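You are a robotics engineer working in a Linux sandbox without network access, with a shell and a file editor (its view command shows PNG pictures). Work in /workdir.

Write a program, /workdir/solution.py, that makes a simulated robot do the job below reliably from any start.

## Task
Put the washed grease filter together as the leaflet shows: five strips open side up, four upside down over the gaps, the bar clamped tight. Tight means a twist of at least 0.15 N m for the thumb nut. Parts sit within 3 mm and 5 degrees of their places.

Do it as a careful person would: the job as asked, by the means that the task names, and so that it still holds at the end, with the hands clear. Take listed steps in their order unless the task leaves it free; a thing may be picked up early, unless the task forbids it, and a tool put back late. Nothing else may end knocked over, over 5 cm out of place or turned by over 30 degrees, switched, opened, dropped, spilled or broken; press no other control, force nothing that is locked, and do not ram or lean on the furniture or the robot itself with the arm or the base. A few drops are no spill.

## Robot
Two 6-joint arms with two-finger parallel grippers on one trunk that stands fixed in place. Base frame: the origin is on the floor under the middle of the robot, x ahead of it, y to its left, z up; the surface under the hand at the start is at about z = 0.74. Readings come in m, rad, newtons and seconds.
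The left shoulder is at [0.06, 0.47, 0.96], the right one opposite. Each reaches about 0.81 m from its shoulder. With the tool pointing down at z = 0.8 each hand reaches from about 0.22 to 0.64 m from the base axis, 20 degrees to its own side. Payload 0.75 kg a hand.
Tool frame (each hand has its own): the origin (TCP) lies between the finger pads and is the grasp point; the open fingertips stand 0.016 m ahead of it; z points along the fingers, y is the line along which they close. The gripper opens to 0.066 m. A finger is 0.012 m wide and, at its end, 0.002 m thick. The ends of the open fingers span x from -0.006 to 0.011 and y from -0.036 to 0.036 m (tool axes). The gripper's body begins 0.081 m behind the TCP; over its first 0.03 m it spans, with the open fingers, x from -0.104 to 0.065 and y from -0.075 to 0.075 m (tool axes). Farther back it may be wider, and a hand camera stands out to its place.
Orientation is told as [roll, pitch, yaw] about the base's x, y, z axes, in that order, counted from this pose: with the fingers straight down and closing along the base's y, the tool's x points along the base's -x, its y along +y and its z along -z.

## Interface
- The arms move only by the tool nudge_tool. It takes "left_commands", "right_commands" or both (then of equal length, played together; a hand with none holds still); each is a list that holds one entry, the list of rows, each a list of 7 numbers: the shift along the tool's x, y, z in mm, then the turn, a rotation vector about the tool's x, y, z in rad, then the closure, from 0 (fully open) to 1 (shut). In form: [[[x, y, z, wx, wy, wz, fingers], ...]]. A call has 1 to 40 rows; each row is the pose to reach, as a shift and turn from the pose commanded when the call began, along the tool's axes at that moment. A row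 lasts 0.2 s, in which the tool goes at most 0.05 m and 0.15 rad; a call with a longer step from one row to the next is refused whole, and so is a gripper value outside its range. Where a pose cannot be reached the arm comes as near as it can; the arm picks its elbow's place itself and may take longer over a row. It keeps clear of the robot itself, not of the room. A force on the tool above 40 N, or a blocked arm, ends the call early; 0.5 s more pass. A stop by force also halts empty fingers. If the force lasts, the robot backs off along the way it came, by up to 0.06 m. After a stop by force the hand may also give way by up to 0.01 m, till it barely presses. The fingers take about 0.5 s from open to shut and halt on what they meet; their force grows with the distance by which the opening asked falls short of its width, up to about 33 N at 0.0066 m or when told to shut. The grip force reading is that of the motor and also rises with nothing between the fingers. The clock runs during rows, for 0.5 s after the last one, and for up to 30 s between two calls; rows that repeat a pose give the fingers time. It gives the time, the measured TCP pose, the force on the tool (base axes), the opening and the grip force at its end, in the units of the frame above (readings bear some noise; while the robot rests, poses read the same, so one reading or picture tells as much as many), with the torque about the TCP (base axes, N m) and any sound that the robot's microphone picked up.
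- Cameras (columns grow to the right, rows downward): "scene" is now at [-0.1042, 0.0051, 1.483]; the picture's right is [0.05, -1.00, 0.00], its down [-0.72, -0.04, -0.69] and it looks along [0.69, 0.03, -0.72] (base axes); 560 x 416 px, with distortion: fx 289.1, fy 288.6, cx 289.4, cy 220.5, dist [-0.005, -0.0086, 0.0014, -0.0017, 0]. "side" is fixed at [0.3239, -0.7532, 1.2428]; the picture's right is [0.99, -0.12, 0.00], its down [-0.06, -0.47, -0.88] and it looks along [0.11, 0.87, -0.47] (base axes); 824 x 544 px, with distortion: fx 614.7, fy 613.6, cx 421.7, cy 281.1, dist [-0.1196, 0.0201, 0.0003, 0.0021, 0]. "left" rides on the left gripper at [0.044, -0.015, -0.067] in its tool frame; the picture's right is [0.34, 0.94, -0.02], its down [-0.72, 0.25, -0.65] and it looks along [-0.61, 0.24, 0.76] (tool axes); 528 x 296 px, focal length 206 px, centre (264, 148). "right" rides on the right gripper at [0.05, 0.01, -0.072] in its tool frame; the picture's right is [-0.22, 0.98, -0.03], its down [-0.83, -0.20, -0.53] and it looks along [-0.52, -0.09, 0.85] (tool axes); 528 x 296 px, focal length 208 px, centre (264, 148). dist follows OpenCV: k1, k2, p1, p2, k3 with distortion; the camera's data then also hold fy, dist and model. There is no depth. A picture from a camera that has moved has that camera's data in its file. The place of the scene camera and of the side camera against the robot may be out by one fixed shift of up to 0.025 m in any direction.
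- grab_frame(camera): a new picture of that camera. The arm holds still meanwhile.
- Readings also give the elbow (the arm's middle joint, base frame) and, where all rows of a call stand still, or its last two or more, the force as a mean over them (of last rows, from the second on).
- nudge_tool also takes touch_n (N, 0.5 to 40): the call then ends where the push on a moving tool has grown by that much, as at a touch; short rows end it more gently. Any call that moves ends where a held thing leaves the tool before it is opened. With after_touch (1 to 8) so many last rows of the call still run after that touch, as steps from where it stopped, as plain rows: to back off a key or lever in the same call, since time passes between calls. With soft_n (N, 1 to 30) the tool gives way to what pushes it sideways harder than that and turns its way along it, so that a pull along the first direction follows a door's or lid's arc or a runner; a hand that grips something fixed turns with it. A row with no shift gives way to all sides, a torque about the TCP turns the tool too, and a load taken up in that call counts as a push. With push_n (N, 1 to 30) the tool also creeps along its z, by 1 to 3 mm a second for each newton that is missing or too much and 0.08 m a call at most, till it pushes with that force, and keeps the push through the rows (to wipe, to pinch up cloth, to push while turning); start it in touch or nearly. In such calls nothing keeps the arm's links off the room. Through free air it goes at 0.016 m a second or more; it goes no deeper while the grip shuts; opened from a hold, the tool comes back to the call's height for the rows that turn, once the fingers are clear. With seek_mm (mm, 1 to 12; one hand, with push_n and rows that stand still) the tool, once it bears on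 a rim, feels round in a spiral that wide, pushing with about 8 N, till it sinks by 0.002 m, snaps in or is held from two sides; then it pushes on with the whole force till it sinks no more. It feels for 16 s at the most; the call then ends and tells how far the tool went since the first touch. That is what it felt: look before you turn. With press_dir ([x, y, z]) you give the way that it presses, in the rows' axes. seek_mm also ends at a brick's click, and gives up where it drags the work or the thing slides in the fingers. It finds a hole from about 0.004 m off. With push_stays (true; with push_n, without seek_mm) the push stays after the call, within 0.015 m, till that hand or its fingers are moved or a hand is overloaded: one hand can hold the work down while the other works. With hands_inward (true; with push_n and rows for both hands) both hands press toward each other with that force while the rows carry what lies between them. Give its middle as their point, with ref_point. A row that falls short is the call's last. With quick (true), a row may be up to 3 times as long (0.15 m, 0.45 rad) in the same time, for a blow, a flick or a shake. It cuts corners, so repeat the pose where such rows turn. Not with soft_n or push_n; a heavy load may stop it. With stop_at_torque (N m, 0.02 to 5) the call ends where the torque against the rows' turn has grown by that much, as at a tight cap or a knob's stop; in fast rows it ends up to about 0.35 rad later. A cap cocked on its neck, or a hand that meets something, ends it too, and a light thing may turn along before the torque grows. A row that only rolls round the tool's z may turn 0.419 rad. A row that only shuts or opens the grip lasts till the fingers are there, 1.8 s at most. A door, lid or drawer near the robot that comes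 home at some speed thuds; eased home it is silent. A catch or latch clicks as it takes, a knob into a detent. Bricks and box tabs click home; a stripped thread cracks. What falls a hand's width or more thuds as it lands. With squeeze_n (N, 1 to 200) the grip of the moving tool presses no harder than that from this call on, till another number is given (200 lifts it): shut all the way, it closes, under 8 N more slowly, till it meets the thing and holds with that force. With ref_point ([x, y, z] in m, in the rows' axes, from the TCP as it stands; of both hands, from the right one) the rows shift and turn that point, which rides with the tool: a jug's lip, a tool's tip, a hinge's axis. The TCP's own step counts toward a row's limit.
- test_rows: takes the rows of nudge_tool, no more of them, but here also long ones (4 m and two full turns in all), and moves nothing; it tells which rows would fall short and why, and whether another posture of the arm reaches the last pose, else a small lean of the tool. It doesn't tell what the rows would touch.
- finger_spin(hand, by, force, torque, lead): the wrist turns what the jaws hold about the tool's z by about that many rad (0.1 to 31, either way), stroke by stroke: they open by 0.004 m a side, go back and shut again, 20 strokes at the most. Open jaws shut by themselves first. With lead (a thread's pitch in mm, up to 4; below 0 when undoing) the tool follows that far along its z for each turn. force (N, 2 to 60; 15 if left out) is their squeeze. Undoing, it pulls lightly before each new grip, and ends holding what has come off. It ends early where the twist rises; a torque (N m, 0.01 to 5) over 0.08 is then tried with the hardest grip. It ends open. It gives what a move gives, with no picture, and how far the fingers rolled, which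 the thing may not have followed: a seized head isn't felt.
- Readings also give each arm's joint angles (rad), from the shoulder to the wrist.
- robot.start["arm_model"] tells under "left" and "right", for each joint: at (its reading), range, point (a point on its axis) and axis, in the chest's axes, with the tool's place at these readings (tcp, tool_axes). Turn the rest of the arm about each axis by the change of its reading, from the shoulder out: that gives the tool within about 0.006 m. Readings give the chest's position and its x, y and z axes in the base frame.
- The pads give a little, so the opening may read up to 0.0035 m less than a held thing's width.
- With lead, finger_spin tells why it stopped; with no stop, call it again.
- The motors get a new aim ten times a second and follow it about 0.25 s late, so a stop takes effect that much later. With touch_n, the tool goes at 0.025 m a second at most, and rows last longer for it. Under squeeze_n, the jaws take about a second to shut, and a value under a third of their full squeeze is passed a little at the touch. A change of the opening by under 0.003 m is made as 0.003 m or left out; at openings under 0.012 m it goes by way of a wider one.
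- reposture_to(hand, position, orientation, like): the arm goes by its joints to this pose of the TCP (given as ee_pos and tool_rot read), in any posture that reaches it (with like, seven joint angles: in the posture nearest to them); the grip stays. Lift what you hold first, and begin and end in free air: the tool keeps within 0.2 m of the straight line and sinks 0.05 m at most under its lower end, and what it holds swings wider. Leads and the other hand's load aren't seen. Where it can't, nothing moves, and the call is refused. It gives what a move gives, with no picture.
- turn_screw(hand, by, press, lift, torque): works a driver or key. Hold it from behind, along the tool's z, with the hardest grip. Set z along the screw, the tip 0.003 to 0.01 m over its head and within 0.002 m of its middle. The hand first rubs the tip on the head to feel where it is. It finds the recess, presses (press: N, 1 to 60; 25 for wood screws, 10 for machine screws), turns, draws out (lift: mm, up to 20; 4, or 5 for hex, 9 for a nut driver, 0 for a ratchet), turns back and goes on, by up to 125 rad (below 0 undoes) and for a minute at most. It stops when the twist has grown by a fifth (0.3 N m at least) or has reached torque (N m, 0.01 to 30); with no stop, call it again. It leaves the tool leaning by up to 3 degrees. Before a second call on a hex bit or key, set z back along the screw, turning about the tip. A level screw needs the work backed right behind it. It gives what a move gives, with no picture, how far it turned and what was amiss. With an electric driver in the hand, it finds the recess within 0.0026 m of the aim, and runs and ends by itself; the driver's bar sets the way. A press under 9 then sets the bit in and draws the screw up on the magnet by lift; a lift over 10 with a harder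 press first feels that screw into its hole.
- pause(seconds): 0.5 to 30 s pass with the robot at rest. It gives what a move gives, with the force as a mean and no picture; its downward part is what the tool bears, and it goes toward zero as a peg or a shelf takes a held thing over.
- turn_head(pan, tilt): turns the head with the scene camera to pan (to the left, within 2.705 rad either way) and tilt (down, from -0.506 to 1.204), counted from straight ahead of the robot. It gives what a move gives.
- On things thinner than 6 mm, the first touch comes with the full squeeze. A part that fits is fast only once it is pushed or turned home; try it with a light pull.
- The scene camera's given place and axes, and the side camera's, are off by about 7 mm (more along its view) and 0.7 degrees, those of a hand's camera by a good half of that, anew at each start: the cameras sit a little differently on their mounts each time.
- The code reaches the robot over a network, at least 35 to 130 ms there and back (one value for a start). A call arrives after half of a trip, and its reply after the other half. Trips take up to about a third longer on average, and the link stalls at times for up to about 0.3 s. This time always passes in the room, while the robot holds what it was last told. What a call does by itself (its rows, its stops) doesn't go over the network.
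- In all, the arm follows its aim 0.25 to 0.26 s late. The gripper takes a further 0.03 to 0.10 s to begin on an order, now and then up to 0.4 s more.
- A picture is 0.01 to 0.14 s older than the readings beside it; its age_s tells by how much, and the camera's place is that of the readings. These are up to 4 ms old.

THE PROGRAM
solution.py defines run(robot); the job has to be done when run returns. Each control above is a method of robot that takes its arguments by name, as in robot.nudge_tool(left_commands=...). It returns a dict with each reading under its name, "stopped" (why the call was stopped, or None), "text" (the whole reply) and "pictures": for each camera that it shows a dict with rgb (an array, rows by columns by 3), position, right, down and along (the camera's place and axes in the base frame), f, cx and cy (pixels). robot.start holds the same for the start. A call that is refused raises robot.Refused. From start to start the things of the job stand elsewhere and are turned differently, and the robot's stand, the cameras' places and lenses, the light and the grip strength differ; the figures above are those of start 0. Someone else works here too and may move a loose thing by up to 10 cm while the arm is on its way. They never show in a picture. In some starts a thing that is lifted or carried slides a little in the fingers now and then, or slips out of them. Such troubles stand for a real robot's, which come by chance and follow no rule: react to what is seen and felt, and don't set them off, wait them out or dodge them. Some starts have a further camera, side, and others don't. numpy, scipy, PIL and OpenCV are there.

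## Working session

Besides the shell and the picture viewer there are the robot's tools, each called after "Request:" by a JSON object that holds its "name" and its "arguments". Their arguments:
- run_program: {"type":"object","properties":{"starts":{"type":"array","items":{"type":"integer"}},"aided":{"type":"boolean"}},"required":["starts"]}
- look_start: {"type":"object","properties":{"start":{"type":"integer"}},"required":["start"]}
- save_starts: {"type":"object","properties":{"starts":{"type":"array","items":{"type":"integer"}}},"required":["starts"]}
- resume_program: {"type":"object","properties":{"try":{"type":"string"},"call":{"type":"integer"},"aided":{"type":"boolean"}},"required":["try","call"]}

Start 0 reads:
t: 0.0
left_ee_pos: [0.3294, 0.1273, 1.016]
left_tool_rot: [0.017, 0.014, -0.005]
left_contact_force: [-0.4, -0.2, 0.2]
left_wrist_torque: [0.01, 0.05, 0.0]
left_finger_gap: 0.066
left_grasp_force: 0.1
left_joint angles: [0.904, 0.283, 0.0, 1.34, 0.0, 1.541, 0.899]
left_elbow: [0.1471, 0.3593, 1.231]
right_ee_pos: [0.2997, -0.187, 1.074]
right_tool_rot: [-0.016, 0.014, 0.003]
right_contact_force: [-1.0, 0.7, -0.1]
right_wrist_torque: [-0.03, -0.01, 0.01]
right_finger_gap: 0.066
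right_grasp_force: 0.0
right_joint angles: [0.867, 0.054, 0.0, 1.457, 0.002, 1.651, 0.862]
right_elbow: [0.109, -0.412, 1.256]
chest position: [-0.0001, -0.0, 0.9602]
chest axes: [[1.0, 0.0, 0.0], [0.0, 1.0, 0.0], [0.0, 0.0, 1.0]]
head pan, tilt: [0.051, 0.81]
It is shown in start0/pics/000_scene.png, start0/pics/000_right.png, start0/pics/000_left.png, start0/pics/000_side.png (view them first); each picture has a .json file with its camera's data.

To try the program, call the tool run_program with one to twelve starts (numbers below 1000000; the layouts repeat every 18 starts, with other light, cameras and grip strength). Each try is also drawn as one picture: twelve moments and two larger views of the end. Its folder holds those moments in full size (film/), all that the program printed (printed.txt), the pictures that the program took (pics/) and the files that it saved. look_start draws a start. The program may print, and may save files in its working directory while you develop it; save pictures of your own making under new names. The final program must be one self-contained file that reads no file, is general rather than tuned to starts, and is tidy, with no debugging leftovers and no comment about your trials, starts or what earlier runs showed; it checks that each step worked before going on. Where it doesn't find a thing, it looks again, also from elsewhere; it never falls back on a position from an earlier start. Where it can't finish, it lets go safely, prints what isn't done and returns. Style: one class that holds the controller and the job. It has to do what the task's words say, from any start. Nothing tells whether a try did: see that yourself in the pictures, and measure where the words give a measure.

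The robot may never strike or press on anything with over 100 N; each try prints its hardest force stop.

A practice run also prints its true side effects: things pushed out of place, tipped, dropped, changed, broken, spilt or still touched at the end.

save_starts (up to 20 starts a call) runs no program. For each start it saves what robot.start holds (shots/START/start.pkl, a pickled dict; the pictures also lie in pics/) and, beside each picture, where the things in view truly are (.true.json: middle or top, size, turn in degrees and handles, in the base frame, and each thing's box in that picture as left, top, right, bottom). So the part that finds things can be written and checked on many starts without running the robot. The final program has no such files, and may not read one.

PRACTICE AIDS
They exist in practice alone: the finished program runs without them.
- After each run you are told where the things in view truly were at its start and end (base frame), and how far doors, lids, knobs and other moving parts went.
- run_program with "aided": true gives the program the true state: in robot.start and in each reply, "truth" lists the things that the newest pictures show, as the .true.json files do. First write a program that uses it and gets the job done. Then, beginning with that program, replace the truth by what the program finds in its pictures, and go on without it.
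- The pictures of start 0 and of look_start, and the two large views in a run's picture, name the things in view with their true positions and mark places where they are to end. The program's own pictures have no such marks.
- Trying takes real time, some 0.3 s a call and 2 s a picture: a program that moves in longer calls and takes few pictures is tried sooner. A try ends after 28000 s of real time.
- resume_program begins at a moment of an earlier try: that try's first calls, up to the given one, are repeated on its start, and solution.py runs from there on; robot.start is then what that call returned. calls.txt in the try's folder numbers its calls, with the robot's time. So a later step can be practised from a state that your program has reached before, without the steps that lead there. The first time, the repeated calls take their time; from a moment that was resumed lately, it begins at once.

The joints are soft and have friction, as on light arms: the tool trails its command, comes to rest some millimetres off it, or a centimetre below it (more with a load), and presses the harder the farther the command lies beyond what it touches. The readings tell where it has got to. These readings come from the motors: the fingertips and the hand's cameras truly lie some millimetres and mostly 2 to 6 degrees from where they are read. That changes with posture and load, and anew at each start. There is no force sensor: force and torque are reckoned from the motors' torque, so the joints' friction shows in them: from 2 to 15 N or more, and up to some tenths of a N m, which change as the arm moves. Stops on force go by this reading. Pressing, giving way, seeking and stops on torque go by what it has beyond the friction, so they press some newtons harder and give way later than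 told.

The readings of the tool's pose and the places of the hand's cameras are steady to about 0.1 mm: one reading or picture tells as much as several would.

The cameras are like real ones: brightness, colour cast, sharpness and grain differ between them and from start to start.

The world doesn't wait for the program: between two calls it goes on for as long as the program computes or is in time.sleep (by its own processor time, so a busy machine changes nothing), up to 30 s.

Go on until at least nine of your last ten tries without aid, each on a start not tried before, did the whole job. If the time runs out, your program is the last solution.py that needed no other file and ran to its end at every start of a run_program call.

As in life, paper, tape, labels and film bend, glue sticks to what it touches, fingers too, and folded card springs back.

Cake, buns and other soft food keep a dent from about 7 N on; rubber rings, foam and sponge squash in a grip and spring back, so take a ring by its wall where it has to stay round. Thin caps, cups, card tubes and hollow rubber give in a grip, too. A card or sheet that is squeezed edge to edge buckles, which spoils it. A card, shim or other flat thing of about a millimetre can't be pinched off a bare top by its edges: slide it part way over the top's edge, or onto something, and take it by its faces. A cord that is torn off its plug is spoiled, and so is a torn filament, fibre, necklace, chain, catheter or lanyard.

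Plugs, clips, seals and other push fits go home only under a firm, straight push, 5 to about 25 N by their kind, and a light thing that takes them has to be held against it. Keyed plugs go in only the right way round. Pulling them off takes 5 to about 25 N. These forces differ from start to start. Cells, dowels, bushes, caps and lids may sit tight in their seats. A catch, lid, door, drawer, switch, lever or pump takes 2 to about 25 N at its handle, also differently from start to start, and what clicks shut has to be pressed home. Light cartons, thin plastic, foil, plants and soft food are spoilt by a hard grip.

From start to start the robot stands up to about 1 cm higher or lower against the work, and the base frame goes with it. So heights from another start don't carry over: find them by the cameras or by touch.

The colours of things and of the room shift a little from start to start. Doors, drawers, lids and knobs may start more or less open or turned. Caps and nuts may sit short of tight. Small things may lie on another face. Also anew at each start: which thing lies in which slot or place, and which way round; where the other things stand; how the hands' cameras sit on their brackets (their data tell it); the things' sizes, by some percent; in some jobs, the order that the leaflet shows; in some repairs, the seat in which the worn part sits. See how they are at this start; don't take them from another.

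```bash
cd /workdir; ls -laR . | head -50; for f in start0/pics/*.json; do echo $f; cat $f; echo; done; nproc; free -g; python3 -c "import cv2, scipy, numpy; print(cv2.__version__, scipy.__version__, numpy.__version__)"
```

```text
.:
total 16
drwxr-xr-x  4 agent agent 4096 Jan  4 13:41 .
drwxr-xr-x 22 root  root  4096 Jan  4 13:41 ..
drwxr-xr-x  2 agent agent 4096 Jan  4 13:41 pics
drwxr-xr-x  3 agent agent 4096 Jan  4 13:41 start0

./pics:
total 8
drwxr-xr-x 2 agent agent 4096 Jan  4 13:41 .
drwxr-xr-x 4 agent agent 4096 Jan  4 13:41 ..

./start0:
total 12
drwxr-xr-x 3 agent agent 4096 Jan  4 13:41 .
drwxr-xr-x 4 agent agent 4096 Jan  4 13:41 ..
drwxr-xr-x 2 agent agent 4096 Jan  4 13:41 pics

./start0/pics:
total 1400
drwxr-xr-x 2 agent agent   4096 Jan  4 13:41 .
drwxr-xr-x 3 agent agent   4096 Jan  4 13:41 ..
-rw-r--r-- 1 agent agent    198 Jan  1  1970 000_left.json
-rw-r--r-- 1 agent agent 246945 Jan  1  1970 000_left.png
-rw-r--r-- 1 agent agent    198 Jan  1  1970 000_right.json
-rw-r--r-- 1 agent agent 198508 Jan  1  1970 000_right.png
-rw-r--r-- 1 agent agent    277 Jan  1  1970 000_scene.json
-rw-r--r-- 1 agent agent 300086 Jan  1  1970 000_scene.png
-rw-r--r-- 1 agent agent    276 Jan  1  1970 000_side.json
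-rw-r--r-- 1 agent agent 654845 Jan  1  1970 000_side.png
start0/pics/000_left.json
{"position": [0.2857, 0.1115, 1.0829], "right": [-0.3374, 0.9405, 0.0389], "down": [0.7252, 0.2334, 0.6477], "along": [0.6001, 0.2468, -0.7609], "f": 205.6, "cx": 264.0, "cy": 148.0, "age_s": 0.017}
start0/pics/000_right.json
{"position": [0.2498, -0.1771, 1.148], "right": [0.2116, 0.9773, 0.0113], "down": [0.8347, -0.1867, 0.518], "along": [0.5084, -0.1002, -0.8553], "f": 207.8, "cx": 264.0, "cy": 148.0, "age_s": 0.039}
start0/pics/000_scene.json
{"position": [-0.1042, 0.0051, 1.483], "right": [0.0501, -0.9987, 0.0], "down": [-0.7238, -0.0363, -0.6891], "along": [0.6882, 0.0345, -0.7247], "f": 289.1, "cx": 289.4, "cy": 220.5, "fy": 288.6, "dist": [-0.005, -0.0086, 0.0014, -0.0017, 0], "model": "radial", "age_s": 0.046}
start0/pics/000_side.json
{"position": [0.3239, -0.7532, 1.2428], "right": [0.9928, -0.1196, 0.0], "down": [-0.0566, -0.4696, -0.8811], "along": [0.1054, 0.8747, -0.473], "f": 614.7, "cx": 421.7, "cy": 281.1, "fy": 613.6, "dist": [-0.1196, 0.0201, 0.0003, 0.0021, 0], "model": "radial", "age_s": 0.017}
2
               total        used        free      shared  buff/cache   available
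Mem:               3           0           3           0           0           3
Swap:              0           0           0
4.12.0 1.16.1 2.3.5
```

View /workdir/start0/pics/000_scene.png

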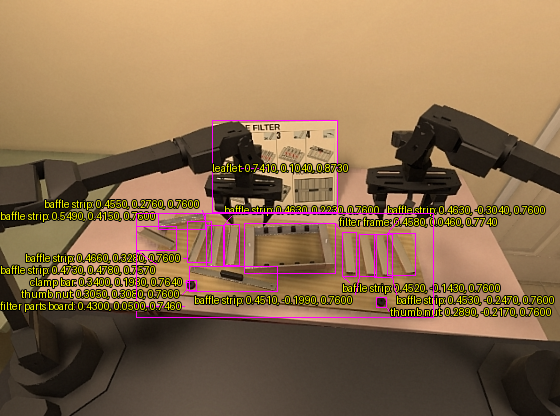

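View /workdir/start0/pics/000_right.png

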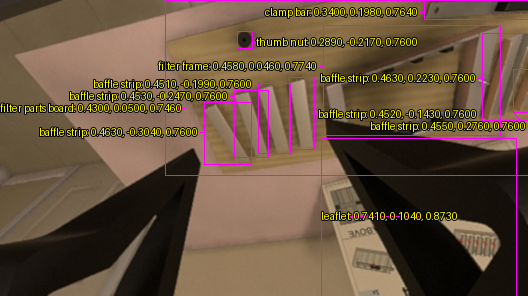

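View /workdir/start0/pics/000_left.png

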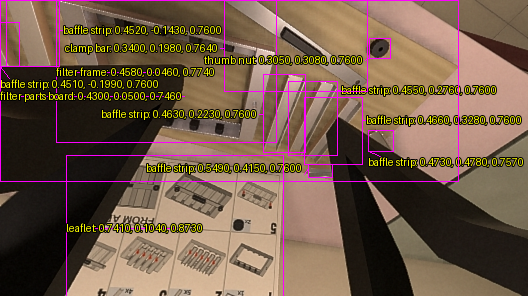

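View /workdir/start0/pics/000_side.png

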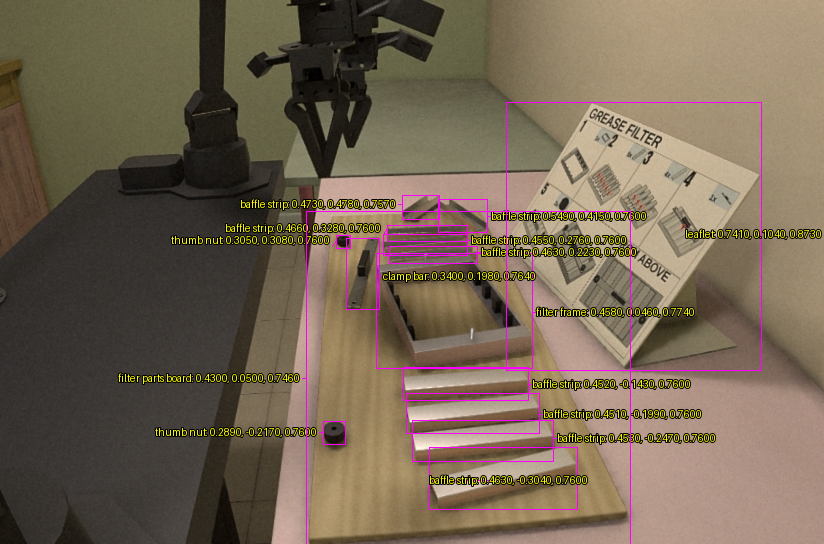

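Request:
{"name": "save_starts", "arguments": {"starts": [0,1,2,3,4,5,6,7,8,9,10,11,12,13,14,15,16,17]}}

```text
shots/0: start.pkl, pics/000_scene.true.json, pics/000_right.true.json, pics/000_left.true.json, pics/000_side.true.json
shots/1: start.pkl, pics/000_scene.true.json, pics/000_right.true.json, pics/000_left.true.json, pics/000_side.true.json
shots/2: start.pkl, pics/000_scene.true.json, pics/000_right.true.json, pics/000_left.true.json, pics/000_side.true.json
shots/3: start.pkl, pics/000_scene.true.json, pics/000_right.true.json, pics/000_left.true.json, pics/000_side.true.json
shots/4: start.pkl, pics/000_scene.true.json, pics/000_right.true.json, pics/000_left.true.json, pics/000_side.true.json
shots/5: start.pkl, pics/000_scene.true.json, pics/000_right.true.json, pics/000_left.true.json, pics/000_side.true.json
shots/6: start.pkl, pics/000_scene.true.json, pics/000_right.true.json, pics/000_left.true.json, pics/000_side.true.json
shots/7: start.pkl, pics/000_scene.true.json, pics/000_right.true.json, pics/000_left.true.json, pics/000_side.true.json
shots/8: start.pkl, pics/000_scene.true.json, pics/000_right.true.json, pics/000_left.true.json, pics/000_side.true.json
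shots/9: start.pkl, pics/000_scene.true.json, pics/000_right.true.json, pics/000_left.true.json, pics/000_side.true.json
shots/10: start.pkl, pics/000_scene.true.json, pics/000_right.true.json, pics/000_left.true.json, pics/000_side.true.json
shots/11: start.pkl, pics/000_scene.true.json, pics/000_right.true.json, pics/000_left.true.json, pics/000_side.true.json
shots/12: start.pkl, pics/000_scene.true.json, pics/000_right.true.json, pics/000_left.true.json, pics/000_side.true.json
shots/13: start.pkl, pics/000_scene.true.json, pics/000_right.true.json, pics/000_left.true.json, pics/000_side.true.json
shots/14: start.pkl, pics/000_scene.true.json, pics/000_right.true.json, pics/000_left.true.json, pics/000_side.true.json
shots/15: start.pkl, pics/000_scene.true.json, pics/000_right.true.json, pics/000_left.true.json, pics/000_side.true.json
shots/16: start.pkl, pics/000_scene.true.json, pics/000_right.true.json, pics/000_left.true.json, pics/000_side.true.json
shots/17: start.pkl, pics/000_scene.true.json, pics/000_right.true.json, pics/000_left.true.json, pics/000_side.true.json
```

```bash
cd /workdir; ls -R shots/0; cat shots/0/pics/000_scene.true.json; python3 -c "
import pickle
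s=pickle.load(open('shots/0/start.pkl','rb'))
for k,v in s.items():
    if k=='pictures':
        for c,p in v.items(): print(c,{a:(b if a!='rgb' else b.shape) for a,b in p.items()})
    else: print(k,v)
"
```

```text
shots/0:
pics
start.pkl

shots/0/pics:
000_left.json
000_left.png
000_left.true.json
000_right.json
000_right.png
000_right.true.json
000_scene.json
000_scene.png
000_scene.true.json
000_side.json
000_side.png
000_side.true.json
{"time_s": 0.0, "things": [{"name": "filter frame", "centre": [0.458, 0.046, 0.774], "size": [0.263, 0.164, 0.044], "yaw": -82.0, "tilt": 0, "foot_top_z": [0.752, 0.795], "box": [244, 223, 335, 273]}, {"name": "baffle strip", "centre": [0.463, 0.223, 0.76], "size": [0.029, 0.153, 0.015], "yaw": -84.0, "tilt": 0, "foot_top_z": [0.752, 0.767], "box": [224, 224, 239, 265]}, {"name": "baffle strip", "centre": [0.455, 0.276, 0.76], "size": [0.029, 0.153, 0.015], "yaw": 96.0, "tilt": 0, "foot_top_z": [0.752, 0.767], "box": [206, 225, 223, 266]}, {"name": "baffle strip", "centre": [0.466, 0.328, 0.76], "size": [0.029, 0.153, 0.015], "yaw": 89.0, "tilt": 0, "foot_top_z": [0.752, 0.767], "box": [187, 221, 211, 262]}, {"name": "baffle strip", "centre": [0.549, 0.415, 0.76], "size": [0.029, 0.153, 0.015], "yaw": -161.0, "tilt": 0, "foot_top_z": [0.752, 0.767], "box": [158, 213, 205, 229]}, {"name": "baffle strip", "centre": [0.473, 0.478, 0.757], "size": [0.029, 0.153, 0.015], "yaw": -27.0, "tilt": 7, "foot_top_z": [0.74, 0.774], "box": [136, 226, 176, 250]}, {"name": "baffle strip", "centre": [0.452, -0.143, 0.76], "size": [0.029, 0.153, 0.015], "yaw": 91.0, "tilt": 180, "foot_top_z": [0.752, 0.767], "box": [342, 232, 356, 276]}, {"name": "baffle strip", "centre": [0.451, -0.199, 0.76], "size": [0.029, 0.153, 0.015], "yaw": 93.0, "tilt": 180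, "foot_top_z": [0.752, 0.767], "box": [359, 234, 376, 276]}, {"name": "baffle strip", "centre": [0.453, -0.247, 0.76], "size": [0.029, 0.153, 0.015], "yaw": 91.0, "tilt": 180, "foot_top_z": [0.752, 0.767], "box": [374, 234, 392, 277]}, {"name": "baffle strip", "centre": [0.463, -0.304, 0.76], "size": [0.029, 0.153, 0.015], "yaw": 100.0, "tilt": 180, "foot_top_z": [0.752, 0.767], "box": [387, 233, 415, 275]}, {"name": "clamp bar", "centre": [0.34, 0.198, 0.764], "size": [0.262, 0.021, 0.025], "yaw": 80.0, "tilt": 0, "foot_top_z": [0.752, 0.777], "box": [189, 266, 277, 291]}, {"name": "thumb nut", "centre": [0.305, 0.308, 0.76], "size": [0.024, 0.023, 0.015], "yaw": 159.0, "tilt": 0, "foot_top_z": [0.752, 0.767], "box": [186, 280, 196, 290]}, {"name": "thumb nut", "centre": [0.289, -0.217, 0.76], "size": [0.024, 0.023, 0.015], "yaw": 142.0, "tilt": 0, "foot_top_z": [0.752, 0.767], "box": [376, 297, 386, 307]}, {"name": "filter parts board", "centre": [0.43, 0.05, 0.746], "size": [0.814, 0.315, 0.012], "yaw": -91.0, "tilt": 0, "foot_top_z": [0.74, 0.752], "box": [136, 213, 433, 317]}, {"name": "leaflet", "centre": [0.741, 0.104, 0.873], "size": [0.42, 0.193, 0.265], "yaw": -82.0, "tilt": 0, "foot_top_z": [0.74, 1.006], "box": [212, 120, 337, 212]}]}stopped None
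text t: 0.0
left_ee_pos: [0.3294, 0.1273, 1.016]
left_tool_rot: [0.017, 0.014, -0.005]
left_contact_force: [-0.4, -0.2, 0.2]
left_wrist_torque: [0.01, 0.05, 0.0]
left_finger_gap: 0.066
left_grasp_force: 0.1
left_joint angles: [0.904, 0.283, 0.0, 1.34, 0.0, 1.541, 0.899]
left_elbow: [0.1471, 0.3593, 1.231]
right_ee_pos: [0.2997, -0.187, 1.074]
right_tool_rot: [-0.016, 0.014, 0.003]
right_contact_force: [-1.0, 0.7, -0.1]
right_wrist_torque: [-0.03, -0.01, 0.01]
right_finger_gap: 0.066
right_grasp_force: 0.0
right_joint angles: [0.867, 0.054, 0.0, 1.457, 0.002, 1.651, 0.862]
right_elbow: [0.109, -0.412, 1.256]
chest position: [-0.0001, -0.0, 0.9602]
chest axes: [[1.0, 0.0, 0.0], [0.0, 1.0, 0.0], [0.0, 0.0, 1.0]]
head pan, tilt: [0.051, 0.81]
t 0.0
left_ee_pos [0.3294, 0.1273, 1.016]
left_tool_rot [0.017, 0.014, -0.005]
left_contact_force [-0.4, -0.2, 0.2]
left_wrist_torque [0.01, 0.05, 0.0]
left_finger_gap 0.066
left_grasp_force 0.1
left_joint angles [0.904, 0.283, 0.0, 1.34, 0.0, 1.541, 0.899]
left_elbow [0.1471, 0.3593, 1.231]
right_ee_pos [0.2997, -0.187, 1.074]
right_tool_rot [-0.016, 0.014, 0.003]
right_contact_force [-1.0, 0.7, -0.1]
right_wrist_torque [-0.03, -0.01, 0.01]
right_finger_gap 0.066
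right_grasp_force 0.0
right_joint angles [0.867, 0.054, 0.0, 1.457, 0.002, 1.651, 0.862]
right_elbow [0.109, -0.412, 1.256]
chest position [-0.0001, -0.0, 0.9602]
chest axes [[1.0, 0.0, 0.0], [0.0, 1.0, 0.0], [0.0, 0.0, 1.0]]
head pan, tilt [0.051, 0.81]
scene {'position': array([-0.1042,  0.0051,  1.483 ]), 'right': array([ 0.0501, -0.9987,  0.    ]), 'down': array([-0.7238, -0.0363, -0.6891]), 'along': array([ 0.6882,  0.0345, -0.7247]), 'f': 289.1, 'cx': 289.4, 'cy': 220.5, 'fy': 288.6, 'dist': array([-0.005 , -0.0086,  0.0014, -0.0017,  0.    ]), 'model': 'radial', 'age_s': 0.046, 'rgb': (416, 560, 3)}
right {'position': array([ 0.2498, -0.1771,  1.148 ]), 'right': array([0.2116, 0.9773, 0.0113]), 'down': array([ 0.8347, -0.1867,  0.518 ]), 'along': array([ 0.5084, -0.1002, -0.8553]), 'f': 207.8, 'cx': 264.0, 'cy': 148.0, 'age_s': 0.039, 'rgb': (296, 528, 3)}
left {'position': array([0.2857, 0.1115, 1.0829]), 'right': array([-0.3374,  0.9405,  0.0389]), 'down': array([0.7252, 0.2334, 0.6477]), 'along': array([ 0.6001,  0.2468, -0.7609]), 'f': 205.6, 'cx': 264.0, 'cy': 148.0, 'age_s': 0.017, 'rgb': (296, 528, 3)}
side {'position': array([ 0.3239, -0.7532,  1.2428]), 'right': array([ 0.9928, -0.1196,  0.    ]), 'down': array([-0.0566, -0.4696, -0.8811]), 'along': array([ 0.1054,  0.8747, -0.473 ]), 'f': 614.7, 'cx': 421.7, 'cy': 281.1, 'fy': 613.6, 'dist': array([-0.1196,  0.0201,  0.0003,  0.0021,  0.    ]), 'model': 'radial', 'age_s': 0.017, 'rgb': (544, 824, 3)}
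arm_model {'left': {'at': [0.90426, 0.28344, 0.0, 1.34024, 0.00052, 1.54147, 0.89815], 'range': [[-3.05433, 3.05433], [-1.81514, 1.22173], [0.0, 0.0], [0.03491, 3.10669], [-3.05433, 3.05433], [-1.8326, 2.19911], [-3.05433, 3.05433]], 'point': [[0.06, 0.47, -0.0481], [0.06, 0.47, 0.0], [0.06, 0.47, 0.0], [0.1472, 0.3591, 0.2714], [0.2707, 0.2022, 0.2608], [0.3324, 0.1237, 0.2556], [0.3309, 0.1256, 0.1508]], 'axis': [[0.0, 0.0, -1.0], [0.786, 0.6183, 0.0], [0.0, 0.0, 0.0], [0.786, 0.6183, 0.0], [-0.6174, 0.7849, 0.0527], [0.7859, 0.6183, -0.0006], [0.0149, -0.018, 0.9997]], 'slides': [False, False, False, False, False, False, False], 'tcp': [0.3295, 0.1273, 0.0559], 'tool_axes': [[-0.9999, 0.0051, 0.0142], [0.0054, 0.9998, 0.018], [-0.0141, 0.018, -0.9997]]}, 'right': {'at': [0.86725, 0.0548, 0.0, 1.457, 0.00122, 1.65143, 0.86289], 'range': [[-3.05433, 3.05433], [-1.81514, 1.22173], [0.0, 0.0], [0.03491, 3.10669], [-3.05433, 3.05433], [-1.8326, 2.19911], [-3.05433, 3.05433]], 'point': [[0.06, -0.47, -0.048], [0.06, -0.47, 0.0], [0.06, -0.47, 0.0], [0.1091, -0.4121, 0.2963], [0.2383, -0.2599, 0.3081], [0.3028, -0.1837, 0.3139], [0.3013, -0.1854, 0.2092]], 'axis': [[0.0, 0.0, 1.0], [-0.7626, 0.6469, 0.0], [0.0, 0.0, 0.0], [-0.7626, 0.6469, 0.0], [0.6458, 0.7613, 0.0588], [-0.7626, 0.6468, 0.0011], [-0.0149, -0.0158, -0.9998]], 'slides': [False, False, False, False, False, False, False], 'tcp': [0.2999, -0.1869, 0.1142], 'tool_axes': [[-0.9999, -0.0037, 0.0142], [-0.0039, 0.9999, -0.0158], [-0.0141, -0.0158, -0.9998]]}}
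```

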